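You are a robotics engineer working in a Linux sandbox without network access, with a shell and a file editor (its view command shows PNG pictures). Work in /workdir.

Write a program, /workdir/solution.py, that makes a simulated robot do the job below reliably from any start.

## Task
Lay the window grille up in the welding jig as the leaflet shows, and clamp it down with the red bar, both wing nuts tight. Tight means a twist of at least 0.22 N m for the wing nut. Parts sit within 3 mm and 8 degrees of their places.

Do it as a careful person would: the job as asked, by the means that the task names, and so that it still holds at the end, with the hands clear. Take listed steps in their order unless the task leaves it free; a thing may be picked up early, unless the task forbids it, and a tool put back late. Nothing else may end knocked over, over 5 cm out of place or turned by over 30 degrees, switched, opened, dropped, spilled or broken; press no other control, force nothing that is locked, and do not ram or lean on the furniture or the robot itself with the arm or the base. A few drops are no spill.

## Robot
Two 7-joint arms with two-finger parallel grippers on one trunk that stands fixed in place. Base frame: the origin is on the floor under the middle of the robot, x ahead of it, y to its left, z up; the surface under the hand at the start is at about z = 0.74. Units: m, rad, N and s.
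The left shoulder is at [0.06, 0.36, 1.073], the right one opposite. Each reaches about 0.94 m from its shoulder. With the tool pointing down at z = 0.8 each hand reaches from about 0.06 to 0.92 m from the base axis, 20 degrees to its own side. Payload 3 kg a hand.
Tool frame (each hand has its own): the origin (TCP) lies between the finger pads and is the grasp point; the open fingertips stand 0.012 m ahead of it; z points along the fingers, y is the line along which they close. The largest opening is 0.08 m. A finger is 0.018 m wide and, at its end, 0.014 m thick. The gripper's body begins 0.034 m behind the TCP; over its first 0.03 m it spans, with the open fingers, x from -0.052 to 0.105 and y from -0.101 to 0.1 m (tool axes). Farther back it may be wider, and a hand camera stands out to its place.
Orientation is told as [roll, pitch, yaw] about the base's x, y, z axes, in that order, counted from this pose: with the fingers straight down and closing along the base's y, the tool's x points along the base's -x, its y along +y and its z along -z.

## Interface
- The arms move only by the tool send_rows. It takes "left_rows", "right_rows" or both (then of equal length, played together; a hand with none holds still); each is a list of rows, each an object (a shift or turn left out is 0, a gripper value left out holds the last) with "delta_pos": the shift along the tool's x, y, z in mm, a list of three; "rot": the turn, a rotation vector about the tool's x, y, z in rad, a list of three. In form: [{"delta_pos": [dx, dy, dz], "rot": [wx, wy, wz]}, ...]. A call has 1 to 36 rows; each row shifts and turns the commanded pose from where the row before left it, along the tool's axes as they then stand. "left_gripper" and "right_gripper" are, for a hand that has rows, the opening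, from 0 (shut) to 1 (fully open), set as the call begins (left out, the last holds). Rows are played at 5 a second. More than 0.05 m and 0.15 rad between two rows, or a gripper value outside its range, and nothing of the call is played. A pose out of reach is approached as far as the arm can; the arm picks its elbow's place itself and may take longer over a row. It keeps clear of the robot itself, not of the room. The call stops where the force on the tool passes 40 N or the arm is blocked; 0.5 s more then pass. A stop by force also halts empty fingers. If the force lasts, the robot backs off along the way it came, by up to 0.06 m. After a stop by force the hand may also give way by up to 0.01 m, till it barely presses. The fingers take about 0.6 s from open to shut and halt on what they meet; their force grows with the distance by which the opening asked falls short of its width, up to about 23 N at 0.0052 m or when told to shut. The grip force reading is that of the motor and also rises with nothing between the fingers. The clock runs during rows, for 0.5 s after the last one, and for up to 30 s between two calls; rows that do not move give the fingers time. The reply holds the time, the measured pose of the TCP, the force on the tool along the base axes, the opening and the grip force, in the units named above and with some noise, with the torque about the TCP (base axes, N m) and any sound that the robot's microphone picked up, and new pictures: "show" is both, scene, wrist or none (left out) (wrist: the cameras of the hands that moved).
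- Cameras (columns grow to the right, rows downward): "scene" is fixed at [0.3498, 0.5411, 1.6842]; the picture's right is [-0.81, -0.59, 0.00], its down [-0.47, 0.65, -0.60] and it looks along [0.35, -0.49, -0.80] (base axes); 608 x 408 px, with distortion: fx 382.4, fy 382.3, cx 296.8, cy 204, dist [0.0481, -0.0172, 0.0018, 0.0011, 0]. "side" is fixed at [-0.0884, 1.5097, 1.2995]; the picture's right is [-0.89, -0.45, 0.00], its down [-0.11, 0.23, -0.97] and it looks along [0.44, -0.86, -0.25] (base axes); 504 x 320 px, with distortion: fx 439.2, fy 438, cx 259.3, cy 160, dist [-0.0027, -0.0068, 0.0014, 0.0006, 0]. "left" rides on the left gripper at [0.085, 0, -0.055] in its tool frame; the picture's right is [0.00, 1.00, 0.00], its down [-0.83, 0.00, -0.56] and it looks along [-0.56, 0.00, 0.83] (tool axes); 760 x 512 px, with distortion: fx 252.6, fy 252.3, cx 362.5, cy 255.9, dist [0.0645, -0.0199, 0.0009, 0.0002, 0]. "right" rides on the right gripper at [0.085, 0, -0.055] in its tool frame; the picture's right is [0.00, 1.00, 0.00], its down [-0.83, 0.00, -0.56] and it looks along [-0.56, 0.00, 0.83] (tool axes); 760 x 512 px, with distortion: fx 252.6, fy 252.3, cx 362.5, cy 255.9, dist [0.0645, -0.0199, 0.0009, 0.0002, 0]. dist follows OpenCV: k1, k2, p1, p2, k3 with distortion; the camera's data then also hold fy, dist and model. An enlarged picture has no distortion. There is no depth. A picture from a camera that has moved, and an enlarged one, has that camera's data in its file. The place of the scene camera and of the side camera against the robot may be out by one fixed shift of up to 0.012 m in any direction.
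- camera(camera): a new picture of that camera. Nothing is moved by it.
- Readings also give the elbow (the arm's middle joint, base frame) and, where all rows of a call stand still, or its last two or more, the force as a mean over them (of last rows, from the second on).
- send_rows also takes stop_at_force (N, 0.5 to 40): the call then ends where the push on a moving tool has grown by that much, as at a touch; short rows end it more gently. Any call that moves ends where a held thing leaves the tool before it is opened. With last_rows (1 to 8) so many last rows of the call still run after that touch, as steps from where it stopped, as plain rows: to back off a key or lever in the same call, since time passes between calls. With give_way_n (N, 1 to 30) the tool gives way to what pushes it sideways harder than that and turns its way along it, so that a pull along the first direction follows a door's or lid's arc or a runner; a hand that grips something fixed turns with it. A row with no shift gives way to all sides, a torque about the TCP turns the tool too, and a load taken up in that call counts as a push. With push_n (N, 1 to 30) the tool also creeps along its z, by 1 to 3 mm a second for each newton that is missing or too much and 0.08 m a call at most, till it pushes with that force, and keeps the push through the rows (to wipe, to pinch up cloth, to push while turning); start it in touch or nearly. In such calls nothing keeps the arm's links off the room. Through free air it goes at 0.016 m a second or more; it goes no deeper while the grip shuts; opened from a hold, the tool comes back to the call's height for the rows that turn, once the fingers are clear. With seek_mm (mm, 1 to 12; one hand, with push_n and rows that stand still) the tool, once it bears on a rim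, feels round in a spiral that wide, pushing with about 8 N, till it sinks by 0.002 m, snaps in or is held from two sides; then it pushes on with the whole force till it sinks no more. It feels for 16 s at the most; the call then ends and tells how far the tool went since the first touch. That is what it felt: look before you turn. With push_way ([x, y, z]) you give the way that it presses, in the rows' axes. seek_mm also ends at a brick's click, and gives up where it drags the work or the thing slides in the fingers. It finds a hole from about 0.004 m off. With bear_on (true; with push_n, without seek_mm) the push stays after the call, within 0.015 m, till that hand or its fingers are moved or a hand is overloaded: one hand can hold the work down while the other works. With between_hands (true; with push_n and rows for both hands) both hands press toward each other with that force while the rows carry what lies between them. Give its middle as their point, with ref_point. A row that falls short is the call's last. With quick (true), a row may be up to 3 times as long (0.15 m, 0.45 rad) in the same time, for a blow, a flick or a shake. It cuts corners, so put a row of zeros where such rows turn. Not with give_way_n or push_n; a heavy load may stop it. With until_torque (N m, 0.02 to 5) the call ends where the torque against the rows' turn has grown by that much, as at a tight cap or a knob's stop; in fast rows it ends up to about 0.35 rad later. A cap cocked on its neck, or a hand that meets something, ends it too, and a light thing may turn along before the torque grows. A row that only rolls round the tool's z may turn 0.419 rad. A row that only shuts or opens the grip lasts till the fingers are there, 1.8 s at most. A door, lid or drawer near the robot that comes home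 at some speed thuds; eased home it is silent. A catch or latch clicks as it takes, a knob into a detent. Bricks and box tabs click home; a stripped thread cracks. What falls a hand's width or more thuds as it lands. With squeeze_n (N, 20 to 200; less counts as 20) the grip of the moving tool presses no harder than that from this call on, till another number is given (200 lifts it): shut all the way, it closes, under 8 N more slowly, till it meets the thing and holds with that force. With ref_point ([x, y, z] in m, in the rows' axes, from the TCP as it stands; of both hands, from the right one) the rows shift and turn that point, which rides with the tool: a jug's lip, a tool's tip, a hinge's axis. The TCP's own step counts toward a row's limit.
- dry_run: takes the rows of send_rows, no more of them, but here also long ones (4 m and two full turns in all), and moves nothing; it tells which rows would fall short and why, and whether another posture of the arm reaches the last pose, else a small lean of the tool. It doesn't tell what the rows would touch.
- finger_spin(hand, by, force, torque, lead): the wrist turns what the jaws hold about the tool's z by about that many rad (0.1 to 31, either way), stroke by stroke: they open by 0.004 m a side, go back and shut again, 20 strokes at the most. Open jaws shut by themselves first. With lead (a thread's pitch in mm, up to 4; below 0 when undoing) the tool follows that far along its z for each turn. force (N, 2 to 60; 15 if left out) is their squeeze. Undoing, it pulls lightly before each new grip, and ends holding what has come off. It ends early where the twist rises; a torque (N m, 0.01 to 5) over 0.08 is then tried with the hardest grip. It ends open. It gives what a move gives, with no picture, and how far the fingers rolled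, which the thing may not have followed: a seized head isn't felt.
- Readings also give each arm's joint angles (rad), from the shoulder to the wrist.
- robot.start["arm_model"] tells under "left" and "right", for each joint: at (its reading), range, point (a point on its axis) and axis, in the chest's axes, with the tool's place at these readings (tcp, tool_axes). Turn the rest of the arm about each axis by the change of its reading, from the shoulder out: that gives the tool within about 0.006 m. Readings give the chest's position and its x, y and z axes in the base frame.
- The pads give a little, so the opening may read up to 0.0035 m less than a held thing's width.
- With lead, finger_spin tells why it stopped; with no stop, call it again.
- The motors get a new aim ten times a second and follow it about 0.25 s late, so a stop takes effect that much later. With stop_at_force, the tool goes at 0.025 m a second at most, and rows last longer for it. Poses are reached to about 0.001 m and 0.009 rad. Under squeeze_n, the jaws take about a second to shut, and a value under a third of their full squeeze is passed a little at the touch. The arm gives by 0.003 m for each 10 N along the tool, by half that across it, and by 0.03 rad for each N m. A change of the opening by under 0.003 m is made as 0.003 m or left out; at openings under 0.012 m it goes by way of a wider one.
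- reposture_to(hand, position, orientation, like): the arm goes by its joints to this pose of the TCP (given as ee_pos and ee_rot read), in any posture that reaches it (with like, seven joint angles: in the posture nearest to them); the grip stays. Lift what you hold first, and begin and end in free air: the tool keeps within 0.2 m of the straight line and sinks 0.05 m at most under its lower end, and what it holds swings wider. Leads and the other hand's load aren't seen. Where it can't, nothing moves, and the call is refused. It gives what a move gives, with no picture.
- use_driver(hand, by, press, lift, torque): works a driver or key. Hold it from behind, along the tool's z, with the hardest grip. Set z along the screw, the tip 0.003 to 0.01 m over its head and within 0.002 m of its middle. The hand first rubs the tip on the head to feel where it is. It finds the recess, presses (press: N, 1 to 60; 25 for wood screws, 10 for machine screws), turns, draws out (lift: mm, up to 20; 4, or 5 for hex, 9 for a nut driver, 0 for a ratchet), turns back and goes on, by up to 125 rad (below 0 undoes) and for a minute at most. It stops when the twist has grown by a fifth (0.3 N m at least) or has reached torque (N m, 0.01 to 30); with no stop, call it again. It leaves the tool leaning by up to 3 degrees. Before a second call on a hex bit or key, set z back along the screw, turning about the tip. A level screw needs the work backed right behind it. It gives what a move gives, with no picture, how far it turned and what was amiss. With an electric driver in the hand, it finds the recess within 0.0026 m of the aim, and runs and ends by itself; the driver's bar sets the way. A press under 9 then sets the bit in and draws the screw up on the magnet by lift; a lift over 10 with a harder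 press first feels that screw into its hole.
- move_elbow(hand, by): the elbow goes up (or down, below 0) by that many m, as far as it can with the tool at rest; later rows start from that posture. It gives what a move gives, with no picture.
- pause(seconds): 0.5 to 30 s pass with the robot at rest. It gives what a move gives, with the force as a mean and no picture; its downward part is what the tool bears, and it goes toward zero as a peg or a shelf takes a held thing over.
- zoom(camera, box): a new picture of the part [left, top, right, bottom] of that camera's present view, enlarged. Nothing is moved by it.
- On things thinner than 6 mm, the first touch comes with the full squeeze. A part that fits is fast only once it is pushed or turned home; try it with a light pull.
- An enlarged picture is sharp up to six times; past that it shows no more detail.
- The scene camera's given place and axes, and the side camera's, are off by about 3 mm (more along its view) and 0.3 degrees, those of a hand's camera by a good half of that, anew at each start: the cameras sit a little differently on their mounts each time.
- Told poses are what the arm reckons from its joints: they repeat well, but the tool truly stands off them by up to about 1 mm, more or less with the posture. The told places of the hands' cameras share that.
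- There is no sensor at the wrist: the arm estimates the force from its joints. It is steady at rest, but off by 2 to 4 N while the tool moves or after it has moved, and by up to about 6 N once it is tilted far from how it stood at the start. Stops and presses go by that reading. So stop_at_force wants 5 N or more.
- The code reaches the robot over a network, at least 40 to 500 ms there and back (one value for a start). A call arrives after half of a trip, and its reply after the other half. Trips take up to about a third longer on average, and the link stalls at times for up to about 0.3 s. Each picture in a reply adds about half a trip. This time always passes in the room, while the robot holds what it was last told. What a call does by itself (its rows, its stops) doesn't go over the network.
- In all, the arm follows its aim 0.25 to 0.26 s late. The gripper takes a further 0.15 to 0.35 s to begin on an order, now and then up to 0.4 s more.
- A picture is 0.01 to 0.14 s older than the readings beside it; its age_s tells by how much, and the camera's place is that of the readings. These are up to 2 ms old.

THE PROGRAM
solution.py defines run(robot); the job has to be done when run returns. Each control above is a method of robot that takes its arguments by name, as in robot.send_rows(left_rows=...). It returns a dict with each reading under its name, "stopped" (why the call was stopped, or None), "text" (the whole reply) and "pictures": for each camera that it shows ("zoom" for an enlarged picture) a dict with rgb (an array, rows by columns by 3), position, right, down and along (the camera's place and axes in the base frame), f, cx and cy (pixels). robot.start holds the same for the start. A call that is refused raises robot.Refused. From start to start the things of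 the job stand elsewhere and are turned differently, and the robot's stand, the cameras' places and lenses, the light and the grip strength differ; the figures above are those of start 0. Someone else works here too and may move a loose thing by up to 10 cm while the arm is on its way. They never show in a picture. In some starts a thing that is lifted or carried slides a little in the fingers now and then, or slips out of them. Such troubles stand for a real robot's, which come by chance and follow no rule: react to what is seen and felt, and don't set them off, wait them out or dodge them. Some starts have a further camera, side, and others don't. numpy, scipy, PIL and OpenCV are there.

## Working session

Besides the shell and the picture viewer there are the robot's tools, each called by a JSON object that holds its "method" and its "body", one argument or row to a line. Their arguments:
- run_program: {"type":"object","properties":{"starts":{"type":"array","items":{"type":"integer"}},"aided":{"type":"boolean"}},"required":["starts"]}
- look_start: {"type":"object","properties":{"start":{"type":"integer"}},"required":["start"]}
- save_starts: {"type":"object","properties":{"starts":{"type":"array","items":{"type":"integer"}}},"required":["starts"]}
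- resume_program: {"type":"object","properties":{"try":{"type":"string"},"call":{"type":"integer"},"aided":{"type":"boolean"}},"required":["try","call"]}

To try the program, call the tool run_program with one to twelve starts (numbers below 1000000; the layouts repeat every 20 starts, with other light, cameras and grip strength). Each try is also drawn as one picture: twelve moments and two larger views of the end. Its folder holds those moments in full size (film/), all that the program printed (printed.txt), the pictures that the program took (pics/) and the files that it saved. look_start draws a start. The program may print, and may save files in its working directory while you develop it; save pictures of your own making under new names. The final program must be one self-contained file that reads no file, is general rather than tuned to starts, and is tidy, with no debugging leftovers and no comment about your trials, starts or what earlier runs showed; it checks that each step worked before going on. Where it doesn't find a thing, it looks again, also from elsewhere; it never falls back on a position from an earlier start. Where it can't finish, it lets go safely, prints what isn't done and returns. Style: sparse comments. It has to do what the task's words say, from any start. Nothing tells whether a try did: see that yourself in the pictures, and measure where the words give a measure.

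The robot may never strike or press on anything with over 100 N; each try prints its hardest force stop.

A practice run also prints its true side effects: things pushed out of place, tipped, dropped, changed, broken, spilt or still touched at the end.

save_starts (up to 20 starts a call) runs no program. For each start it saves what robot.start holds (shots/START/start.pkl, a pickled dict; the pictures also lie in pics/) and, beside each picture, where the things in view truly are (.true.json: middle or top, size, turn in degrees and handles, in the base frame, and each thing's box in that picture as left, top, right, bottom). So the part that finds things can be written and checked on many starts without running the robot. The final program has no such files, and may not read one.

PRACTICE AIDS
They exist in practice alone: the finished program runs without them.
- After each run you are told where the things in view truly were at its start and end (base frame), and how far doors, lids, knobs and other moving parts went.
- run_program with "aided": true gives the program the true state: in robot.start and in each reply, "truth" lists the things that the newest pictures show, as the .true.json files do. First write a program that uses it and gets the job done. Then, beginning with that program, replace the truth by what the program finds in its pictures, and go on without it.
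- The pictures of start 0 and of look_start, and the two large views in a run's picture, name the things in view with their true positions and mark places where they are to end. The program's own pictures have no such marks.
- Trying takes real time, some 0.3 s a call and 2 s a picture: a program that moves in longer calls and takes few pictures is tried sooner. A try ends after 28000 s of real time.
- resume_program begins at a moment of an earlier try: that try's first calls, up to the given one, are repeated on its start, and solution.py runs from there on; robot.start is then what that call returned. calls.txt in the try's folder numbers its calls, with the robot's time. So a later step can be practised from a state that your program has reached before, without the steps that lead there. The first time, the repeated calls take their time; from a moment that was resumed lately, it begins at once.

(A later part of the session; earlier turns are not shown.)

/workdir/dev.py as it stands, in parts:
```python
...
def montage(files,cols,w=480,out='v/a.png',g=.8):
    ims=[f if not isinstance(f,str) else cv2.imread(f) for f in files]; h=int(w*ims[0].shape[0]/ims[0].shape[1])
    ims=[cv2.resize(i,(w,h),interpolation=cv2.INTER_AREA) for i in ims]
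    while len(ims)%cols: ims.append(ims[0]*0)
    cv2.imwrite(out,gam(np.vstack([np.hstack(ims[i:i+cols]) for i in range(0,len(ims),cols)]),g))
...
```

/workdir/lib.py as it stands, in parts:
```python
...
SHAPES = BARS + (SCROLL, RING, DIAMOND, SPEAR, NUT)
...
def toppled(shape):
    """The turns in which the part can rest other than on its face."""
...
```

```bash
cd /workdir; cat src/40_plan.py
```

```text
# ---------------------------------------------------------------- planning

@dataclass
class Grip:
    """A way to hold a part: the point between the jaws and their width in mm, their direction in degrees."""
    point: tuple
    angle: float
    width: float
    cost: float = 0.0
    firm: bool = True
    above: float = 6.0
    bites: tuple = (12,)


def wall_grips(line, cost):
    points, tangents = along_line(line * MM, 8 * MM, closed=False)
    return [Grip((*p / MM, 0), np.arctan2(t[1], t[0]) / DEG + 90, 3, cost + norm(p) / 0.03, firm=False)
            for p, t in zip(points, tangents)]


def bar_grips(shape):
    _, half_width, half_height = shape.high / MM
    return [Grip((x, 0, 0), 90, 2 * half_width, min((x / 30) ** 2, 3 + abs(x) / 20), abs(x) < 45, half_height)
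            for x in np.arange(-132, 133, 6) if abs(x) < shape.high[0] / MM - 8]


SHALLOW, ANY_BITE = (5.5, 7), (5.5, 7, 12)
GRIPS = {shape: bar_grips(shape) for shape in BARS} | {
    SCROLL: [Grip((0, 2.3, 0), 90, 51.5, bites=SHALLOW), Grip((0, -8.5, 0), 0, 16)] + wall_grips(SCROLL_LINE, 1),
    RING: [Grip((0, 0, 0), a, 56, bites=SHALLOW) for a in range(0, 180, 20)] + wall_grips(circle(26), 1),
    DIAMOND: [Grip((0, 0, 0), a, 39, bites=ANY_BITE) for a in (45, 135)]
    + [Grip((12.75 * i, 12.75 * j, 0), 45 * i * j, 3, 1.5, firm=False) for i in (1, -1) for j in (1, -1)],
    SPEAR: [Grip((x, 0, 0), a, width, cost, bites=ANY_BITE) for x, a, width, cost in
            [(0, 59, 20.6, 0), (0, 121, 20.6, 0), (0, 90, 24, 0.8), (-17, 90, 12, 0.5), (0, 0, 40, 1)]],
    NUT: [Grip((0, 0, 10), 0, 40, above=3), Grip((0, 0, 0), 90, 18, 1.5, firm=False)],
}
FINGER_SKINS = [finger.skin(4.5 * MM) for finger in FINGERS]
HAND_SKIN = np.vstack([Prism([rectangle(*box[:4])], *box[4:]).skin(spacing * MM) for box, spacing in [
    ((-20, 20, -101, 101, -105, -34), 14), ((-52, -20, -22, 22, -85, -47), 14), ((70, 111, -14, 14, -86, -50), 14),
    ((-55, 55, -55, 55, -230, -105), 40)]])
PAD = lattice(np.linspace(-8.3, 8.3, 18), [0], np.linspace(-5.5, 11.2, 18)) * MM


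def finger_skin(opening):
    return np.vstack([skin + [0, s * opening / 2, 0] for skin, s in zip(FINGER_SKINS, (1, -1))])


class Room:
    """A map of how high things stand on the table, in the jig's frame."""
    CORNER, CELLS = np.array([-0.5, -0.8]), np.array([950, 1600])

    def __init__(self, jig, obstacles):
        self.into = inv(jig)
        heights = self.fixtures().copy()
        for points in obstacles:
            q = apply(self.into, points)
            np.maximum.at(heights, self.cells(q), q[:, 2])
        self.near, self.wide = (cv2.dilate(heights, np.ones((n, n), np.uint8)) for n in (3, 15))

    @classmethod
    def cells(cls, q):
        return tuple(np.clip(np.round((q[:, :2] - cls.CORNER) / MM), 0, cls.CELLS - 1).astype(int).T)

    @classmethod
    @functools.cache
    def fixtures(cls):
        q = lattice(*map(np.arange, cls.CELLS)) * MM + cls.CORNER
        leaflet = np.minimum(3 * (q[:, 0] - LEAFLET_FOOT), 0.3) * (np.abs(q[:, 1]) < LEAFLET_HALF_WIDTH)
        heights = np.maximum(ground(q), TABLE_TOP + leaflet)
        heights[(outside(PLATE, q) < 7 * MM) & (np.abs(q[:, None] - PLATE).min(1).max(1) < 22 * MM)] = 2 * MM
        heights = heights.reshape(cls.CELLS).astype(np.float32)
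        posts = np.vstack([post.skin(MM) for post in POSTS])
        np.maximum.at(heights, cls.cells(posts), posts[:, 2])
        return heights

    def depth(self, points, wide=False):
        q = apply(self.into, points)
        return ((self.wide if wide else self.near)[self.cells(q)] - q[:, 2]).max()

    def rise(self, T, opening):
        """How much higher the tool must be for the hand to touch nothing."""
        return max(self.depth(apply(T, finger_skin(opening))) + MM, self.depth(apply(T, HAND_SKIN), True) + 5 * MM)


@dataclass
class Plan:
    cost: float
    arm: Arm
    part: Part
    grip: Grip
    hold: np.ndarray
    opening: float
    goal: np.ndarray


Hold = collections.namedtuple('Hold', 'grip tool pitch bite firm')


@functools.cache
def pad_offset(pitch, bite):
    """The tool's pose, in a frame on the part's top with z down, when its pads reach this far below the top."""
    T = pose(turn=(0, pitch * DEG, 0))
    pad = apply(T, PAD)
    lowest = pad[:, 2].max() + 0.5 * MM
    return moved(T, (-pad[pad[:, 2] > lowest - bite * MM, 0].mean(), 0, bite * MM - lowest))


def weakness(pitch, bite):
    return (pitch / 30) ** 2 + 2 * np.maximum(1 - bite / (10 + 4 * np.abs(pitch) / 40), 0) ** 1.5


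def holds_for(part, deep=False):
    """The ways to take the part; each tool pose is in the part's frame."""
    holds, into, upright = [], inv(part.pose), tilt_of(part.pose) < 50 * DEG
    for grip in GRIPS[part.shape]:
        axis = part.pose[:3, :2] @ [np.cos(grip.angle * DEG), np.sin(grip.angle * DEG)]
        for square in (True, False):
            if not (upright and abs(axis[2]) < 0.35 if square else abs(axis[2]) < 0.7
                    and (abs(axis[2]) > 0.1 or not upright)):
                continue
            y, z = (axis, -part.pose[:3, 2]) if square else (unit(axis * [1, 1, 0]), -UP)
            for s in (1, -1):
                top = pose(apply(part.pose, np.array(grip.point) * MM) - z * grip.above * MM)
                top[:3, :3] = np.c_[np.cross(s * y, z), s * y, z]
                holds += [Hold(grip, into @ top @ pad_offset(pitch, bite), pitch, bite, grip.firm and square)
                          for pitch in range(-45, 46, 5) for bite in ((12,) if deep else grip.bites)]
    return holds


def strain(arm, T):
    """A cost for tool poses near the arm's limits, infinite beyond them."""
    slack, roll = arm.slack(T), np.abs(arm.roll(T)) / (150 * DEG)
    cost = np.maximum(1 - slack / (15 * MM), 0) + 0.3 * roll ** 4
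    return np.where((slack > 2 * MM) & (roll < 1) & (T[..., 2, 2] < -0.55), cost, np.inf)


def try_hold(part, hold, room):
    """The hold made shallower as far as the surroundings demand: extra cost, tool in the part's frame, opening."""
    best, down = (np.inf, None, None), (hold.tool @ pose(turn=(0, -hold.pitch * DEG, 0)))[:3, 2]
    for play, cost in ((6, 0), (4, 0.05), (2.5, 0.3), (1.5, 0.8)):
        opening = (hold.grip.width + 2 * play) * MM
        rise = max(room.rise(part.pose @ hold.tool, opening), 0) if room else 0
        tool, bite = moved(hold.tool, -down * rise), hold.bite - rise / MM
        cost += weakness(hold.pitch, bite) - weakness(hold.pitch, hold.bite)
        if bite > 4 and cost < best[0] and part.shape.distance(apply(tool, finger_skin(opening))).min() > 0.4 * play * MM:
            best = cost, tool, opening
            if rise == 0:
                break
    return best


def cheapest(bounds, finish, limit=np.inf):
    """The cheapest plan, trying index pairs in the order of the lower bounds of their costs."""
    best = None
    for k in np.argsort(bounds, axis=None)[:2500]:
        if bounds.flat[k] >= limit:
            break
        plan = finish(bounds.flat[k], *np.unravel_index(k, bounds.shape))
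        if plan and plan.cost < limit:
            best, limit = plan, plan.cost
    return best


def release_opening(grip):
    return (grip.width + 4) * MM


def ways_to_lie(shape, place):
    """The poses in which the part may be let go at its place, each with a cost. Square bars may be rolled."""
    spins = [S for S in shape.symmetries if S[2, 2] > 0.99]
    if shape is NUT:
        spins = [moved(S, UP * THREAD_TRAVEL) for S in turns(24)]
    rolls = np.arange(-25, 26, 5) * DEG if shape in (RAIL, PLAIN, TWISTED) else [0.0]
    return (np.array([moved(place @ S @ pose(turn=(r, 0, 0)), UP * 6 * MM * (np.cos(r) + abs(np.sin(r)) - 1))
                      for S in spins for r in rolls]), np.array([abs(r) / (8 * DEG) for _ in spins for r in rolls]))


def blindness(shape, tool):
    """A cost for how poorly the camera sees the nearer end of a held bar, or the hole in it."""
    if shape not in BARS:
        return 0.0
    camera = tool @ CAMERA
    end = [np.sign(camera[0, 3]) * (STUD_SPAN * MM if shape is CLAMP else shape.high[0]), 0, shape.high[2]]
    ray = unit(end - camera[:3, 3])
    return 4 * ray[0] ** 2 if ray @ camera[:3, 1] > -0.64 else np.inf


def plan_direct(arm, part, place, room, pick_room, limit=np.inf):
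    """The best plan that takes the part straight to its place; without a pick_room, taking it is free."""
    holds = [h for h in holds_for(part) if h.firm and (part.shape not in (CLAMP, NUT) or h.pitch == 0)]
    if not holds:
        return None
    tools = np.array([h.tool for h in holds])
    goals, goal_costs = ways_to_lie(part.shape, place)
    puts = goals[None] @ tools[:, None]
    bounds = strain(arm, puts) + goal_costs
    bounds += [[h.grip.cost + weakness(h.pitch, h.bite) + blindness(part.shape, h.tool)] for h in holds]
    if pick_room:
        bounds += 0.5 * strain(arm, part.pose @ tools)[:, None]
    if part.shape is NUT:
        bounds[(arm.roll(puts) < 50 * DEG) | (arm.slack(puts) < 15 * MM)] = np.inf
    tried = functools.cache(lambda i: try_hold(part, holds[i], pick_room))

    def finish(bound, i, j):
        cost, tool, opening = tried(i)
        if tool is not None:
            fall = max(room.rise(goals[j] @ tool, release_opening(holds[i].grip)) / MM, 0)
            if fall < 11:
                return Plan(bound + cost + 0.1 * fall + 0.5 * max(fall - 7, 0), arm, part, holds[i].grip, tool, opening,
                            goals[j])

    return cheapest(bounds, finish, limit)


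def put_down_poses(shape, tools, spot, jig):
    """For each hold, tool poses that set the part down at the spot, and the part's poses then."""
    turned = np.array([tool_at(spot, yaw * DEG, pitch * DEG)
                       for yaw in range(0, 360, 20) for pitch in range(-55, 56, 5)])
    goals = turned[None] @ inv(tools)[:, None]
    lowest = (goals[..., 2, :3] @ shape.corners[ConvexHull(shape.corners).vertices].T).min(-1)
    goals[..., :3, 3] = spot + UP * (jig[2, 3] + ground(apply(inv(jig), spot)) - spot[2] - lowest)[..., None]
    return goals @ tools[:, None], goals


def awkwardness(shape, goals, place):
    """A cost for leaving the part tilted, or turned away from how it is to lie."""
    upright = goals[..., 2, 2] if shape is NUT else np.abs(goals[..., 2, 2])
    along = goals[..., :3, 0] @ place[:3, 0]
    turned = 1 - along if shape in (SCROLL, SPEAR) else 1 - np.abs(goals[..., 1, 0]) if shape in BARS else 0
    return (np.arccos(np.clip(upright, -1, 1)) / (15 * DEG)) + (8 if shape in BARS else 0.3) * turned


def plan_fetch(arm, part, place, spot, jig, room, limit=np.inf):
    """The best plan that lays the part at a free spot, as upright as one turn of the hand can make it."""
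    holds = holds_for(part, deep=True)
    if not holds:
        return None
    costs = strain(arm, part.pose @ np.array([h.tool for h in holds]))
    costs += [h.grip.cost + weakness(h.pitch, h.bite) for h in holds]
    tried = []
    for i in np.argsort(costs)[:min(np.isfinite(costs).sum(), 600)]:
        cost, tool, opening = try_hold(part, holds[i], room)
        if tool is not None:
            tried.append((costs[i] + cost, holds[i].grip, tool, opening))
        if len(tried) == 60:
            break
    if not tried:
        return None
    puts, goals = put_down_poses(part.shape, np.array([t[2] for t in tried]), spot, jig)
    bounds = strain(arm, puts) + awkwardness(part.shape, goals, place) + [[t[0]] for t in tried]

    def finish(bound, i, j):
        _, grip, tool, opening = tried[i]
        fall = max(room.rise(puts[i, j], opening) / MM, 0)
        if fall < 6:
            return Plan(bound + 0.1 * fall, arm, part, grip, tool, opening, goals[i, j])

    return cheapest(bounds, finish, limit)
```

```bash
cd /workdir; cat src/50_job.py; cat x_dev.py
```

```text
# ---------------------------------------------------------------- the job

NUT_OPENING, TWIST = 54 * MM, 0.6


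class Mishap(Exception):
    """A step went wrong; the part is looked for again near this spot."""

    def __init__(self, what, spot=None):
        super().__init__(what)
        self.spot = spot


class Unfinished(Exception):
    pass


def raised(T, height):
    return moved(T, UP * height)


def gap(shape, A, B):
    """How far apart the part's corners are in these two poses: sideways and in height."""
    d = apply(A, shape.corners) - apply(B, shape.corners)
    return norm(d[:, :2]).max(), np.abs(d[:, 2]).max()


class Job:
    SURVEY = [(0, 0.33, 0.42), (-0.17, -0.31, 0.33), (0.08, -0.33, 0.33)]
    SEARCH = [(x, y, 0.3) for y in (0, -0.27, -0.54, 0.27, 0.54) for x in (0.03, -0.22)]

    def __init__(self, robot):
        self.robot = robot
        self.arms = [Arm(robot, 'left'), Arm(robot, 'right')]
        self.jig = None
        self.loose, self.placed, self.cloth = [], [], np.zeros((0, 3))

    # -- moving about

    def room(self, without=()):
        return Room(self.jig, [self.cloth] + [apply(p.pose, p.shape.skin) for p in self.loose + self.placed
                                              if p not in without])

    def other(self, arm):
        return self.arms[arm is self.arms[0]]

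    def nearer(self, spot):
        return self.arms[int(spot[1] < 0)]

    def park(self, arm):
        rest = tool_at((0.42, 0.5 * arm.side, self.jig[2, 3] + 0.27))
        if norm(arm.tool[:3, 3] - rest[:3, 3]) > 0.03:
            self.travel(arm, rest, alone=False)

    def travel(self, arm, goal, opening=None, alone=True):
        """Moves over everything on the table, as low as that allows."""
        if alone:
            self.park(self.other(arm))
        room, routes = self.room(), []
        points = np.vstack([finger_skin(arm.width)[::4], finger_skin(opening or arm.width)[::4], HAND_SKIN]
                           + ([apply(arm.load.pose, arm.load.shape.points[::3])] if arm.load else []))
        for retreat in (0, 0.07, 0.15):
            ends = [arm.tool] + [moved(T, (-retreat, 0, 0)) for T in (arm.tool, goal)
                                 if retreat and T[0, 3] > self.jig[0, 3] - 0.05] + [goal]
            level = [raised(T, self.jig[2, 3] - T[2, 3]) for T in ends]
            height = self.jig[2, 3] + 9 * MM + max(room.depth(apply(T, points), wide=True)
                                                   for T in arm.path(level[1:], 0.06, level[0]))
            routes.append((height + 0.2 * retreat, [raised(T, max(height - T[2, 3], 0)) for T in ends]))
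        route = min(routes, key=lambda r: r[0])[1]
        self.move(arm, *route, goal, speed=0.12 if arm.load else 0.22, opening=opening)

    def move(self, arm, *goals, **options):
        """Moves through free air; anything that ends the move early is a mishap."""
        done = arm.go(*goals, **options)
        self.check_load(arm)
        if not done and norm(arm.tool[:3, 3] - goals[-1][:3, 3]) > 4 * MM:
            raise Mishap(f'the {arm.name} arm was stopped on its way', arm.tool[:3, 3])

    @staticmethod
    def check_load(arm):
        if arm.load and arm.width < 0.4 * MM:
            shape, arm.load = arm.load.shape, None
            raise Mishap(f'the {shape.name} slipped out of the fingers', arm.tool[:3, 3])

    # -- looking

    def find_jig(self):
        height = 0.756
        plate = plate_in([View(p) for p in self.robot.start['pictures'].values()], height, 4 * MM)
        guesses = ([plate[0]] if plate else []) + [np.array([0.65, y, height]) for y in (0, -0.25, 0.25)]
        for arm in self.arms[::-1]:
            for guess, yaw in itertools.product(guesses, (0.5, 0.2)):
                self.jig = flat(*guess) if arm is self.arms[1] else self.jig
                self.travel(arm, arm.vantage(guess, 0.3, -arm.side * yaw), FULL_OPENING)
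                calibrated = arm.calibrate()
                view = arm.look(guess + lattice((-0.17, 0.17), (-0.18, 0.18), [0]))
                plate = plate_in([view], height, MM)
                seen = plate and fit_jig(view, *plate)
                if seen and seen.score > 0.7 and (calibrated or yaw < 0.5):
                    break
            else:
                raise Unfinished('the jig was not found')
            if arm is self.arms[1]:
                self.jig, guesses = seen.pose, [seen.pose[:3, 3]]
            arm.correct(view, seen.pose @ inv(self.jig))

    def observe(self, spot, distance, yaw=0.0):
        """Looks down on a spot and updates the list of loose parts."""
        spot = np.r_[spot[:2], self.jig[2, 3]]
        arm = self.nearer(spot)
        toward = spot - arm.shoulder
        self.travel(arm, arm.vantage(spot, distance, yaw + np.arctan2(toward[1], toward[0])), FULL_OPENING)
        view = arm.look(spot + lattice((-0.55, 0.55), (-0.6, 0.6), [0]) * distance)
        found = find_parts(view, self.jig, self.loose, self.placed, [s for s in SHAPES if self.wanted(s)])
        for old in self.loose:
            own = apply(old.pose, old.shape.sparse)
            rivals = [p for p in found if (p.distance(own) < 3 * MM).mean() > 0.2]
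            if view.shows(view.project(own)).mean() < 0.95 and all(p.score < old.score for p in rivals):
                found = [p for p in found if p not in rivals] + [old]
        self.loose = [p for shape in SHAPES for p in sorted((p for p in found if p.shape is shape),
                                                            key=lambda p: -p.score)[:self.wanted(shape)]]
        cloth = cloth_in(view, self.jig)
        self.cloth = max(self.cloth, cloth, key=len)

    def wanted(self, shape):
        return len(dict(LEAFLET)[shape]) - sum(p.shape is shape for p in self.placed)

    def search(self, shape):
        for x, y, distance, yaw in [(*tile, yaw) for yaw in (0, 0.6) for tile in self.SURVEY + self.SEARCH]:
            self.observe(apply(self.jig, (x, y, 0)), distance, yaw)
            if any(p.shape is shape for p in self.loose):
                return
        raise Unfinished(f'no {shape.name} was found')

    def register(self, arm, view, *parts):
        """Corrects the arm's idea of where it is by what the view shows of the jig."""
        high = [p for p in self.placed if p.shape in (CLAMP, NUT)]
        hidden = view.hidden | view.cover([(p.shape.prisms, p.pose) for p in (*parts, *high)], 4)
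        covered = hidden | view.cover([(p.shape.prisms, p.pose) for p in self.placed] + [(POSTS, self.jig)], 4)
        shown = view.shows(view.project(apply(self.jig, DRAWING.points)), covered)
        points, tangents = [DRAWING.points[shown]], [DRAWING.tangents[shown]]
        for part in self.placed:
            shape, T = part.shape, inv(self.jig) @ part.pose
            top = (shape.points[:, 2] > 5 * MM) & view.shows(view.project(apply(part.pose, shape.points)), hidden)
            points.append(apply(T, shape.points[top]))
            tangents.append(shape.tangents[top] @ T[:3, :3].T)
        marks = Marks(np.vstack(points), np.vstack(tangents), np.arange(sum(map(len, points))) < shown.sum())
        seen = fit(marks, self.jig, [view], (3, 3, 3, 0.03, 0.03, 0.3),
                   prior=moved(self.jig, turn=turn_between(np.eye(4), arm.frame)))
        if seen.score > 0.6 and seen.count > 40:
            arm.correct(view, seen.pose @ inv(self.jig))
        return seen

    def sight_load(self, arm):
        """Measures where the held part is against the jig."""
        load, shape = arm.load, arm.load.shape
        near = apply(load.pose, shape.points)
        view = arm.look(apply(arm.tool, near[np.abs(near[:, 0]) < 0.1]), 0.035)
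        self.register(arm, view, Part(shape, arm.tool @ load.pose))
        steps = nudges((8 * MM, 17), (0, 1), (5 * MM, 11), (0, 1), (10 * MM / shape.radius, 15), (0, 1))
        seen = track(shape, arm.tool @ steps @ load.pose, view, (2, 2, 2, 2, 2, 2))
        if shape in BARS:
            level = track(shape, (arm.tool @ load.pose)[None], view, (2, 2, 0.05, 0.05, 0.05, 2))
            seen = level if level.score > seen.score - 0.15 else seen
        found = with_end_found(shape, seen.pose, view) if shape in (RAIL, PLAIN, TWISTED) else seen.pose
        if seen.score < 0.6 or found is None:
            raise Mishap(f'the {shape.name} does not lie in the fingers as it should')
        load.pose = inv(arm.tool) @ found

    # -- handling parts

    def pick(self, plan):
        arm, part, shape = plan.arm, plan.part, plan.part.shape

        def before(height):
            T = part.pose @ plan.hold
            return moved(T, unit(UP - T[:3, 1] * T[2, 1]) * height)

        self.travel(arm, before(35 * MM), plan.opening)
        view = arm.look(apply(part.pose, shape.points), 15 * MM)
        level = tilt_of(part.pose) < DEG
        steps = nudges((5 * MM, 11), (5 * MM, 11), (0, 1) if level else (2 * MM, 3), (0, 1), (0, 1),
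                       (2 * MM / shape.radius, 5))
        seen = track(shape, about(part.pose, steps), view, (3, 3, 0.1, 0.02, 0.02, 5) if level else (3, 3, 1, 4, 4, 5))
        if seen.score < 0.65:
            raise Mishap(f'the {shape.name} is not where it was', part.at)
        part.pose = seen.pose
        self.move(arm, before(20 * MM), speed=0.05)
        arm.go(before(0), speed=0.025, stop_at_force=10)
        if norm(arm.tool[:3, 3] - before(0)[:3, 3]) > 2.5 * MM:
            arm.go(before(25 * MM), speed=0.05)
            raise Mishap(f'the fingers met something beside the {shape.name}', part.at)
        arm.grip(0)
        self.loose.remove(part)
        arm.load = Part(shape, inv(arm.tool) @ part.pose)
        arm.load.pose[1, 3] = inv(plan.hold)[1, 3]
        if arm.width < 0.4 * MM or abs(arm.width / MM + 1.5 - plan.grip.width) > 4:
            self.release(arm, plan.opening)
            raise Mishap(f'the grip on the {shape.name} failed', part.at)
        self.move(arm, before(14 * MM), speed=0.05)

    def release(self, arm, opening):
        arm.load = None
        arm.grip(opening)
        arm.go(raised(arm.tool, 0.012), raised(arm.tool, 0.04), speed=0.05)

    def put_down(self, arm, goal):
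        final, opening = goal @ inv(arm.load.pose), arm.width + 10 * MM
        final = raised(final, max(self.room().rise(final, opening), 0.5 * MM))
        self.travel(arm, raised(final, 15 * MM))
        arm.go(final, speed=0.025, stop_at_force=10)
        self.loose.append(Part(arm.load.shape, goal))
        self.release(arm, opening)

    def unload(self, arm):
        """Lays the held part on the table and returns where."""
        shape, spot = arm.load.shape, self.free_spot(arm.load)
        puts, goals = put_down_poses(shape, inv(arm.load.pose)[None], spot, self.jig)
        self.put_down(arm, goals[0, (strain(arm, puts) + awkwardness(shape, goals, self.jig)).argmin()])
        return spot

    def lower(self, arm, final, shallow):
        """Lowers the held part, circling for the way in. In a shallow grip it can catch on an edge unfelt."""
        for radius in (0, 1.3 * MM, 0.7 * MM, 2.1 * MM):
            if radius:
                pressed = raised(final, max(arm.tool[2, 3] - final[2, 3] - 0.7 * MM, 0.5 * MM))
                arm.go(*[moved(pressed, (*p, 0)) for p in circle(radius, n=12)], pressed, speed=0.01,
                       stop_at_force=25)
            arm.go(final, speed=0.01, stop_at_force=9)
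            self.check_load(arm)
            if arm.tool[2, 3] - final[2, 3] < 2 * MM and (radius or not shallow):
                return True
        return False

    def heel_in(self, arm, goal):
        """Puts one end of a bar down between the rails, presses it against its rail and lowers the other end."""
        heel = np.sign(apply(inv(goal) @ arm.tool, CAMERA[:3, 3])[0]) * goal[:3, 0]
        stages = [(-2.5, 20, 3), (-2.5, 11, 3), (1.3, 11, 3), (1.3, 6.5, 0), (0, 6.5, 0)]
        arm.go(*[moved(goal, (heel * along + UP * up) * MM, np.cross(UP, heel) * tilt * DEG) @ inv(arm.load.pose)
                 for along, up, tilt in stages], speed=0.01, stop_at_force=25)

    def lay(self, plan):
        """Brings the held part over its place, lines it up by sight and lowers it."""
        arm, shape = plan.arm, plan.part.shape
        rim = STUD_HEIGHT * MM if shape in (CLAMP, NUT) else 12 * MM
        hover = raised(plan.goal, self.jig[2, 3] + rim + 5 * MM - apply(plan.goal, shape.corners)[:, 2].min())
        shown = moved(hover, (-18 * MM * (shape is CLAMP), 0, 3 * MM))
        self.travel(arm, raised(shown, 4 * MM) @ inv(arm.load.pose))
        for _ in range(4):
            self.sight_load(arm)
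            if max(gap(shape, arm.tool @ arm.load.pose, shown)) < 2.5 * MM:
                break
            self.move(arm, shown @ inv(arm.load.pose), speed=0.03)
        self.move(arm, hover @ inv(arm.load.pose), speed=0.03)
        if shape in (PLAIN, TWISTED):
            self.heel_in(arm, plan.goal)
        final = plan.goal @ inv(arm.load.pose)
        rise = max(self.room().rise(final, release_opening(plan.grip)), 0)
        return self.lower(arm, raised(final, rise), rise > 2 * MM and shape not in BARS)

    def inspect(self, arm, shape, place):
        """Looks aslant at a place. Returns the part as it lies there, and whether it is seated."""
        self.travel(arm, arm.vantage(place[:3, 3], 0.24, -arm.side * 45 * DEG, 34), FULL_OPENING)
        view = arm.look(apply(place, shape.points), 0.025)
        self.register(arm, view, Part(shape, place), Part(shape, raised(place, 6 * MM)))
        seated = fit(shape, place, [view], (1, 1, 0.05, 0.02, 0.02, 2), (1.2, 0.8, 0.5))
        lean = (np.arctan2(7 * MM, shape.high[i]) for i in (1, 0))
        poses = place @ nudges((1.5 * MM, 3), (1.5 * MM, 3), (12 * MM, 17), *[(a, 9) for a in lean], (0, 1))
        heights = apply_each(inv(place) @ poses, shape.corners)[..., 2] - shape.corners[:, 2]
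        poses = poses[(heights.min(1) > -MM) & (heights.max(1) > 4 * MM) & (heights.max(1) < 15 * MM)]
        proud = track(shape, poses, view, (1, 1, 0.1, 1, 1, 2))
        if seated.score > max(proud.score, 0.5) and gap(shape, seated.pose, place)[0] < 2.5 * MM:
            return Part(shape, seated.pose, seated.score), True
        return Part(shape, proud.pose, proud.score), False

    def sight_nut(self, arm, place):
        """The nut on the stud under the hand, or None."""
        view = arm.look([place[:3, 3]], 0.06)
        self.register(arm, view, *(Part(NUT, place @ S) for S in turns(12)))
        steps = nudges((MM, 3), (MM, 3), (5 * MM, 11), (0, 1), (0, 1), (90 * DEG, 46))
        seen = track(NUT, raised(place, 3 * MM) @ steps, view, (0.2, 0.2, 2, 0.1, 0.1, 5))
        return Part(NUT, seen.pose, seen.score) if seen.score > 0.65 else None

    def run_down(self, arm, place):
        """Spins the held nut down to just above the clamp, which would tip under one tight nut alone."""
        arm.load, due = None, 2 * np.pi * THREAD_TRAVEL / THREAD_LEAD
        for _ in range(5):
            arm.read(self.robot.finger_spin(hand=arm.name, by=min(due, 17), lead=THREAD_LEAD / MM, torque=0.3))
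            due -= arm.reply.get('fingers rolled', 0)
            if arm.reply['stopped'] or due < 0.5:
                break
        self.release(arm, NUT_OPENING)
        nut = self.sight_nut(arm, place)
        if not nut:
            raise Mishap('the wing nut is not on its stud', place[:3, 3])
        return nut

    def tighten(self, place):
        """Turns the nut by its hub, where the jaws cannot cam off the wings, until it resists."""
        arm = self.nearer(place[:3, 3] - self.jig[:3, 3])
        self.travel(arm, tool_at(place[:3, 3] + UP * 0.05, arm.middle_yaw(place)), NUT_OPENING)
        nut, stalls = self.sight_nut(arm, place), 0
        for _ in range(16):
            if not nut:
                raise Unfinished('a wing nut is not on its stud')
            point = np.r_[place[:2, 3], max(nut.at[2], place[2, 3]) + 8.5 * MM]
            start = max((tool_at(point, yaw_of(nut.pose) + k * np.pi) for k in (0, 1)),
                        key=lambda T: arm.roll(T) * (arm.roll(T) < 145 * DEG) - 9 * (arm.roll(T) >= 145 * DEG))
            stroke = arm.roll(start) + 140 * DEG
            self.move(arm, raised(start, 0.03))
            arm.go(start, speed=0.025, stop_at_force=10)
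            arm.grip(0)
            arm.go(moved(start, -UP * THREAD_LEAD * stroke / (2 * np.pi), -UP * stroke), until_torque=TWIST)
            resisted = 'torque' in (arm.reply['stopped'] or '')
            print('   stroke', arm.reply[arm.name + '_torque'], arm.force, arm.width, (arm.roll(start) - arm.roll(arm.tool)) / DEG)
            self.release(arm, NUT_OPENING)
            before, nut = nut, self.sight_nut(arm, place)
            if nut and resisted and abs(nut.pose[:3, 0] @ before.pose[:3, 1]) < 0.05 and nut.at[2] < place[2, 3] + 3 * MM:
                return
        raise Unfinished('a wing nut did not get tight')

    def free_spot(self, part):
        """A bare spot on the table before the board, where both hands reach."""
        spots = apply(self.jig, lattice([BOARD[0, 0] - 0.075, BOARD[0, 0] - 0.11], np.arange(-0.2, 0.21, 0.02), [0]))
        others = np.vstack([self.cloth, [self.jig[:3, 3]]] + [apply(p.pose, p.shape.sparse) for p in self.loose
                                                              if p is not part])
        clear = norm(spots[:, None, :2] - others[:, :2]).min(1) - part.shape.radius
        return spots[(np.minimum(clear, 0.05) - 0.1 * np.abs(spots[:, 1]) + 0.1 * spots[:, 0]).argmax()]

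    def choose(self, shape, place, patient):
        """The next plan for this place, and whether it leads straight there."""
        room, direct, fetch = self.room(without=self.loose), None, None
        ideals = [plan_direct(arm, Part(shape, place), place, room, None) for arm in self.arms]
        if not any(ideals):
            raise Unfinished(f'the place of a {shape.name} cannot be reached')
        limit = min(plan.cost for plan in ideals if plan) + (1.5 if patient else 6)
        pairs = [(arm, part, self.room(without=[part])) for part in self.loose if part.shape is shape for arm in self.arms]
        for arm, part, around in pairs:
            direct = plan_direct(arm, part, place, around, around, direct.cost if direct else limit) or direct
        if direct:
            return direct, True
        for arm, part, around in pairs:
            fetch = plan_fetch(arm, part, place, self.free_spot(part), self.jig, around,
                               fetch.cost if fetch else np.inf) or fetch
        return fetch, False

    def attempt(self, shape, place, patient):
        """Brings a part one step nearer to this place; returns whether it lies there now."""
        if not any(p.shape is shape for p in self.loose):
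            self.search(shape)
        plan, direct = self.choose(shape, place, patient)
        if not plan:
            raise Unfinished(f'no {shape.name} can be gripped')
        self.pick(plan)
        if not direct:
            self.put_down(plan.arm, plan.goal)
            self.observe(plan.goal[:3, 3], 0.2 + shape.radius)
            return False
        entered = self.lay(plan)
        if shape in (CLAMP, NUT) and not entered:
            raise Mishap(f'the {shape.name} did not go over the stud')
        if shape is NUT:
            self.placed.append(self.run_down(plan.arm, place))
            return True
        self.release(plan.arm, release_opening(plan.grip))
        part, seated = self.inspect(plan.arm, shape, place)
        if not seated:
            self.loose.append(part)
            raise Mishap(f'the {shape.name} does not sit in its place')
        self.placed.append(part)
        return True

    def fill(self, shape, place):
        spot = None
        for tries in range(12):
            try:
                for arm in self.arms:
                    spot = self.unload(arm) if arm.load else spot
                if spot is not None:
                    self.observe(spot, 0.22 + shape.radius)
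                    spot = None
                if self.attempt(shape, place, tries < 4):
                    return
            except Mishap as mishap:
                print(f'{mishap}; trying again')
                spot = mishap.spot
        raise Unfinished(f'a {shape.name} would not go into its place')

    def run(self):
        self.find_jig()
        for x, y, distance in self.SURVEY:
            self.observe(apply(self.jig, (x, y, 0)), distance)
        for shape, places in LEAFLET:
            for x, y, z, yaw in places:
                self.fill(shape, self.jig @ flat(x * MM, y * MM, z * MM, yaw * DEG))


import pickle,time,traceback
np.set_printoptions(precision=1,suppress=True,linewidth=200)
def dump(name,obj): pickle.dump(obj,open(name+'.pkl','wb'))
def pack(v): return dict(rgb=v.rgb.astype(np.uint8),position=v.eye,right=v.pose[:3,0],down=v.pose[:3,1],along=v.pose[:3,2],f=v.focal[0],cx=v.centre[0]+.5,cy=v.centre[1]+.5,hidden=v.hidden)
class Spy:
    n=0; truth=[]
    def __init__(s,r): s.r=r; s.start=r.start; s.Refused=r.Refused
    def __getattr__(s,k):
        def f(**a):
            Spy.n+=1; r=getattr(s.r,k)(**a)
            if r.get('truth'): Spy.truth=r['truth']
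            if r.get('stopped') or 'reach' in r['text'] or 'sound' in r['text']: print(f'    #{Spy.n} !',[l.replace('the force on the tool changed by as much as was asked','touch').split('; the comm')[0][:130] for l in r['text'].split('\n') if 'reach' in l or 'stopped' in l or 'sound' in l])
            return r
        return f
def rel(A,B): return f'{(A[:3,3]-B[:3,3])*1e3}{turn_between(B,A)/DEG}'
def wrap(cls,name,after):
    f=getattr(cls,name)
    def g(self,*a,**k):
        r=f(self,*a,**k); t=after(self,r,*a,**k)
        if t: print(f'  #{Spy.n} {name}',t)
        return r
    setattr(cls,name,g)
def desc(p):
    if not p: return 'none'
    H=p.hold
    return f'{p.arm.name[0]} c{p.cost:.1f} at{p.part.at*1e3} t{tilt_of(p.part.pose)/DEG:.0f} g{p.grip.point[0]:.0f}/{p.grip.angle:.0f}/{p.grip.width:.0f} o{p.opening*1e3:.0f} tcp{H[2,3]*1e3:.0f} p{np.arcsin(H[2,0])/DEG:.0f} roll{tilt_of(p.goal)/DEG:.0f} sl{p.arm.slack(p.goal@H)*1e3:.0f}'
def draw(v,things,name):
    im=(255*(v.rgb[:,:,::-1]/255)**.7).astype(np.uint8).copy()
    for sh,T in things:
        for u in v.project(apply(T,sh.points[sh.seen_from(apply(inv(T),v.eye))])): cv2.circle(im,tuple(np.round(np.clip(u,-9,2000)*4).astype(int).tolist()),4,(0,0,255),-1,shift=2)
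    cv2.putText(im,name,(5,22),0,.8,(0,255,255),2); cv2.imwrite(name+'.jpg',im)
_track=track
def track(shape,poses,view,*a,**k):
    r=_track(shape,poses,view,*a,**k); print(f'  #{Spy.n} track {r.score:.2f}',rel(r.pose,poses[len(poses)//2])); draw(view,[(shape,r.pose)],f'o{Spy.n:04d}')
    dump(f'o{Spy.n:04d}',dict(pack(view),shape=shape.name,guess=poses[len(poses)//2],found=r.pose)); return r
_correct=Arm.correct
def correct(self,view,error): Spy.corr=rel(error@flat(*self.tool[:3,3]),flat(*self.tool[:3,3])); _correct(self,view,error)
Arm.correct=correct
def a_look(s,v,*a,**k): Spy.view=v
wrap(Arm,'look',a_look)
def true_of(shape,at):
    c=[t for t in Spy.truth if shape.name in t['name']]
    if not c: return ''
    t=min(c,key=lambda t:norm(t['centre']-at)); return f"true {t['centre']} y{t['yaw']} t{t['tilt']}"
def a_inspect(s,r,arm,shape,place):
    p=r[0]
    draw(Spy.view,[(shape,p.pose)],f'o{Spy.n:04d}'); dump(f'o{Spy.n:04d}',dict(pack(Spy.view),shape=shape.name,guess=place,found=p.pose)); return f'{r[1]} {p.score:.2f} {rel(p.pose,place)} '+true_of(shape,p.at)
def a_observe(s,r,spot,*a):
    draw(Spy.view,[(p.shape,p.pose) for p in s.loose],f'o{Spy.n:04d}'); dump(f'o{Spy.n:04d}',dict(pack(Spy.view),jig=s.jig,placed=[(p.shape.name,p.pose) for p in s.placed]))
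    return ' '.join(f'{p.shape.name[:2]}{p.score*100:.0f}'+(f'/t{tilt_of(p.pose)/DEG:.0f}' if tilt_of(p.pose)>.02 else '') for p in s.loose)
wrap(Job,'inspect',a_inspect); wrap(Job,'observe',a_observe)
wrap(Job,'register',lambda s,r,*a: f'{r.score:.2f} n{r.count} {rel(r.pose,s.jig)}' if r.score<.7 or r.count<80 or norm(r.pose[:3,3]-s.jig[:3,3])>.0015 else '')
wrap(Job,'choose',lambda s,r,*a: f'{r[1]} {desc(r[0])}')
wrap(Arm,'grip',lambda s,r,o: f'{s.width*1e3:.1f}' if o==0 else '')
wrap(Job,'lower',lambda s,r,arm,final,*a: f'{r} {rel(arm.tool,final)} F{arm.force} w{arm.width*1e3:.1f} partz {((arm.tool@arm.load.pose)[2,3]-s.jig[2,3])*1e3:.1f}')
def state(j): return dict(n=Spy.n,jig=j.jig,cloth=j.cloth,loose=[(p.shape.name,p.pose,p.score) for p in j.loose],placed=[(p.shape.name,p.pose,p.score) for p in j.placed],arms=[(a.mount,a.frame,a.bias) for a in j.arms])
def restore(j,f):
    d=pickle.load(open(f,'rb')); N={s.name:s for s in SHAPES}; j.jig,j.cloth=d['jig'],d['cloth']; Spy.n+=d['n']
    j.loose,j.placed=([Part(N[n],T,s) for n,T,s in d[k]] for k in ('loose','placed'))
    for a,(m,f,b) in zip(j.arms,d['arms']): a.mount,a.frame,a.bias=m,f,b; a.read(a.reply)
_fill=Job.fill
def fill(s,shape,place):
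    print(f'#{Spy.n} == {len(s.placed)} {shape.name} cpu{time.process_time():.0f}'); dump(f'state{Spy.n}',state(s)); _fill(s,shape,place)
Job.fill=fill
def steps(j): return [(shape,j.jig@flat(x*MM,y*MM,z*MM,yaw*DEG)) for shape,places in LEAFLET for x,y,z,yaw in places]
def go(j,a,b,limit):
    count=[0]; _init=Mishap.__init__
    def init(s,what,spot=None):
        count[0]+=1
        if count[0]>limit: raise Unfinished(what)
        _init(s,what,spot)
    Mishap.__init__=init
    try:
        for shape,place in steps(j)[a:b]: j.fill(shape,place)
        dump(f'state{Spy.n}',state(j))
        if b>17:
            for k in (17,16,17): j.tighten(steps(j)[k][1])
    except Unfinished as e: print('UNFINISHED',e)
```

```bash
cd /workdir; cat dev.py; cat ed.py; cat build.sh; cat test_plan.py; ls runs; ls runs/020_start0
```

```text
from base import *
def ld(p): return pickle.load(open(p if p.endswith('.pkl') else p+'.pkl','rb'))
def rect(pic,o,a,b,ra,rb,res):
    u=np.arange(ra[0],ra[1],res); v=np.arange(rb[0],rb[1],res)
    P=np.array(o)+u[None,:,None]*np.array(a)+v[:,None,None]*np.array(b)
    uv=proj(pic,P).astype(np.float32)
    return cv2.remap(pic['rgb'],uv[...,0],uv[...,1],cv2.INTER_LINEAR)[:,:,::-1].copy()
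def grid(im,ra,rb,res,st):
    ov=im.copy()
    for x in np.arange(np.ceil(ra[0]/st)*st,ra[1],st):
        c=int(round((x-ra[0])/res)); cv2.line(ov,(c,0),(c,im.shape[0]),(0,255,255),1)
    for y in np.arange(np.ceil(rb[0]/st)*st,rb[1],st):
        c=int(round((y-rb[0])/res)); cv2.line(ov,(0,c),(im.shape[1],c),(0,255,255),1)
    im=cv2.addWeighted(im,.75,ov,.25,0)
    for x in np.arange(np.ceil(ra[0]/st)*st,ra[1],st):
        c=int(round((x-ra[0])/res)); cv2.putText(im,f'{x*1000:.0f}',(c+1,10),0,.35,(255,0,0))
    for y in np.arange(np.ceil(rb[0]/st)*st,rb[1],st):
        c=int(round((y-rb[0])/res)); cv2.putText(im,f'{y*1000:.0f}',(0,c-1),0,.35,(255,0,0))
    return im
def gam(im,g=0.6): return (255*(im/255.)**g).astype(np.uint8)
def montage(files,cols,w=480,out='v/a.png',g=.8):
    ims=[f if not isinstance(f,str) else cv2.imread(f) for f in files]; h=int(w*ims[0].shape[0]/ims[0].shape[1])
    ims=[cv2.resize(i,(w,h),interpolation=cv2.INTER_AREA) for i in ims]
    while len(ims)%cols: ims.append(ims[0]*0)
    cv2.imwrite(out,gam(np.vstack([np.hstack(ims[i:i+cols]) for i in range(0,len(ims),cols)]),g))
JB=[(.725,0),(.675,.1),(.725,0),(.725,0),(.675,.1),(.675,.05),(.775,.05),(.725,0),(.675,.05),(.775,0),(.675,.05),(.675,0),(.725,0),(.725,0),(.675,.1),(.725,-.05),(.775,.05),(.675,0),(.725,.05),(.725,.1)]
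def Gof(i): return np.array([*JB[i%20],.756])+[-.0173,-.0255,0]
def unpack(p):
    from lib import View
    v=View(p); v.hidden=p['hidden']; return v
def overlay(v,parts,k=2,g=.7):
    from lib import apply,inv
    im=cv2.resize(gam(v.rgb[:,:,::-1],g),None,fx=k,fy=k,interpolation=cv2.INTER_CUBIC)
    for p in parts:
        sh,T=(p.shape,p.pose) if hasattr(p,'shape') else p
        keep=sh.seen_from(apply(inv(T),v.eye))
        for u in v.project(apply(T,sh.points[keep])): cv2.circle(im,tuple(np.round(((u+.5)*k-.5)*4).astype(int).tolist()),3,(0,0,255),-1,shift=2)
        if hasattr(p,'score'): cv2.putText(im,f'{sh.name[:5]} {p.score:.2f}',tuple((v.project(T[:3,3])*k).astype(int).tolist()),0,.5,(255,255,0),1)
    return im
def crops(files,point,half=50,k=4,cols=2):
    from lib import apply,SHAPES
    ims=[]
    for f in files:
        d=ld(f); v=unpack(d); sh={s.name:s for s in SHAPES}[d['shape']]
        u=np.clip(v.project(point(d,v)).astype(int),half,v.size-half)
        for parts in ([],[(sh,d['guess'])],[(sh,d['found'])]):
            ims.append(overlay(v,parts,k)[(u[1]-half)*k:(u[1]+half)*k,(u[0]-half)*k:(u[0]+half)*k])
    montage(ims,3,2*half*k,g=1)
def near_end(d,v):
    from lib import apply,norm
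    P=apply(d['found'],[[.084,0,0],[-.084,0,0]]); return P[norm(P-v.eye).argmin()]
def sub(f,a,b):
    f='/workdir/'+f; s=open(f).read(); assert s.count(a)==1,(f,a,s.count(a)); open(f,'w').write(s.replace(a,b))
#!/bin/sh
cd /workdir; cat src/*.py > lib.py; cat lib.py $1 > solution.py
from dev import *
from lib import *
import sys,json
def mkarm(n):
    a=Arm.__new__(Arm); a.name=n; a.side=1 if n=='left' else -1; a.shoulder=np.array([.06,.36*a.side,1.073]); return a
arms=[mkarm('left'),mkarm('right')]
def desc(p):
    if not p: return 'none'
    T=p.goal@p.hold; H=p.hold
    return f'{p.arm.name[0]} c{p.cost:.1f} g{p.grip.point[0]:.0f}/{p.grip.angle:.0f}/{p.grip.width:.0f} o{p.opening*1e3:.0f} tcp{H[2,3]*1e3:.0f} p{np.arcsin(H[2,0])/DEG:.0f} roll{tilt_of(p.goal)/DEG:.0f} sl{p.arm.slack(T)*1e3:.0f}'
if __name__=='__main__':
  for i in map(int,sys.argv[1:]):
    jig=flat(*Gof(i)); placed=[]; print('layout',i)
    for shape,places in LEAFLET:
        for x,y,z,yaw in places:
            place=jig@flat(x*MM,y*MM,z*MM,yaw*DEG); t0=time.time(); room=Room(jig,[apply(p.pose,p.shape.skin) for p in placed])
            print(' ',shape.name,x,y,[desc(plan_direct(a,Part(shape,place),place,room,None)) for a in arms],f'{time.time()-t0:.1f}s'); placed.append(Part(shape,place))
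002_start6
003_start6
004_start11
005_start26
005_start31
006_start42
006_start43
006_start44
006_start46
006_start47
006_start48
006_start49
006_start53
006_start56
006_start57
007_start0
008_start0
009_start0
010_start0
011_start0
012_start0
013_start0
014_start0
015_start0
016_start0
017_start0
018_start0
019_start0
020_start0
calls.txt
film
film.png
o0358.jpg
o0358.pkl
o0364.jpg
o0364.pkl
o0366.jpg
o0366.pkl
o0373.jpg
o0373.pkl
o0375.jpg
o0375.pkl
o0377.jpg
o0377.pkl
o0379.jpg
o0379.pkl
o0381.jpg
o0381.pkl
o0383.jpg
o0383.pkl
o0385.jpg
o0385.pkl
o0387.jpg
o0387.pkl
pics
printed.txt
solution.py
state355.pkl
state373.pkl
```

View /workdir/start0/pics/000_scene.png

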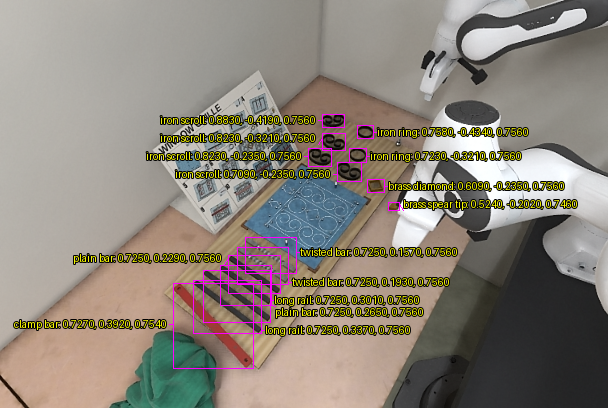

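```bash
cd /workdir; cat runs/020_start0/printed.txt | tail -40; export OMP_NUM_THREADS=1 OPENBLAS_NUM_THREADS=1; python -c "
from dev import *
montage(['runs/020_start0/o0375.jpg','runs/020_start0/o0377.jpg','runs/020_start0/o0379.jpg','runs/020_start0/o0373.jpg'],2,640)
from lib import *
for sh in SHAPES:
    print(sh.name,[np.round(T[2,:3],2) for T in toppled(sh)])
"
```

```text
#355 == 16 wing nut cpu1
  #355 choose True r c0.0 at[ 635.7 -448.9  755.3] t0 g0/0/40 o52 tcp13 p-0 roll0 sl126
  #358 track 0.97 [-1.7  0.8 -0. ][-0.  -0.   0.5]
  #361 grip 39.4
  #364 track 0.98 [-0.4  0.5 -1. ][0.  0.3 0.2]
  #366 track 0.88 [-0.1  0.2 -0.4][-1.2 -0.6  0.4]
    #368 ! ['stopped in row 8 (right hand): touch']
  #368 lower True [-0.4  1.1  0.8][-0.1  0.1 -0.1] F[-0.5  0.1  0.3] w39.4 partz 33.3
  #373 track 0.96 [ 0.2  0.8 -2.3][  0.    0.  -43.6]
#373 == 17 wing nut cpu3
  #373 choose False r c1.6 at[ 544.9 -398.6  747.9] t90 g0/0/40 o52 tcp11 p70 roll15 sl69
  #375 track 0.43 [ 0.3 -0.4  0.5][ 1.7 -0.9  0.5]
the wing nut is not where it was; trying again
  #377 observe wi65/t90
  #377 choose False r c1.6 at[ 544.9 -400.3  747.8] t90 g0/0/40 o52 tcp11 p70 roll15 sl69
  #379 track 0.41 [-1.8  1.2  1.4][1.6 0.1 3.9]
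the wing nut is not where it was; trying again
  #381 observe wi70/t90
  #381 choose False r c1.6 at[ 545.5 -398.   748. ] t90 g0/0/40 o52 tcp11 p70 roll15 sl69
  #383 track 0.44 [-0.5 -1.1  0.2][ 2.4 -0.9  1.4]
the wing nut is not where it was; trying again
  #385 observe wi67/t90
  #385 choose False r c1.6 at[ 544.9 -400.   747.8] t90 g0/0/40 o52 tcp11 p70 roll15 sl69
  #387 track 0.43 [0.1 1.  0.4][0.8 1.  0.3]
UNFINISHED the wing nut is not where it was
clamp bar [array([0., 1., 0.]), array([1., 0., 0.])]
long rail [array([1., 0., 0.])]
plain bar [array([1., 0., 0.])]
twisted bar [array([1., 0., 0.])]
scroll [array([-0.,  1.,  0.]), array([ 0., -1.,  0.]), array([-0.99,  0.13,  0.  ])]
ring [array([ 0.66,  0.75, -0.  ])]
diamond [array([0.71, 0.71, 0.  ])]
spear tip [array([0.29, 0.96, 0.  ]), array([-0.51,  0.86, -0.  ]), array([1., 0., 0.])]
wing nut [array([-0.07,  1.  , -0.  ]), array([0.32, 0.95, 0.  ]), array([ 0.  ,  0.84, -0.54]), array([-0.57,  0.5 ,  0.65]), array([0.57, 0.5 , 0.65]), array([-0., -0., -1.])]
```

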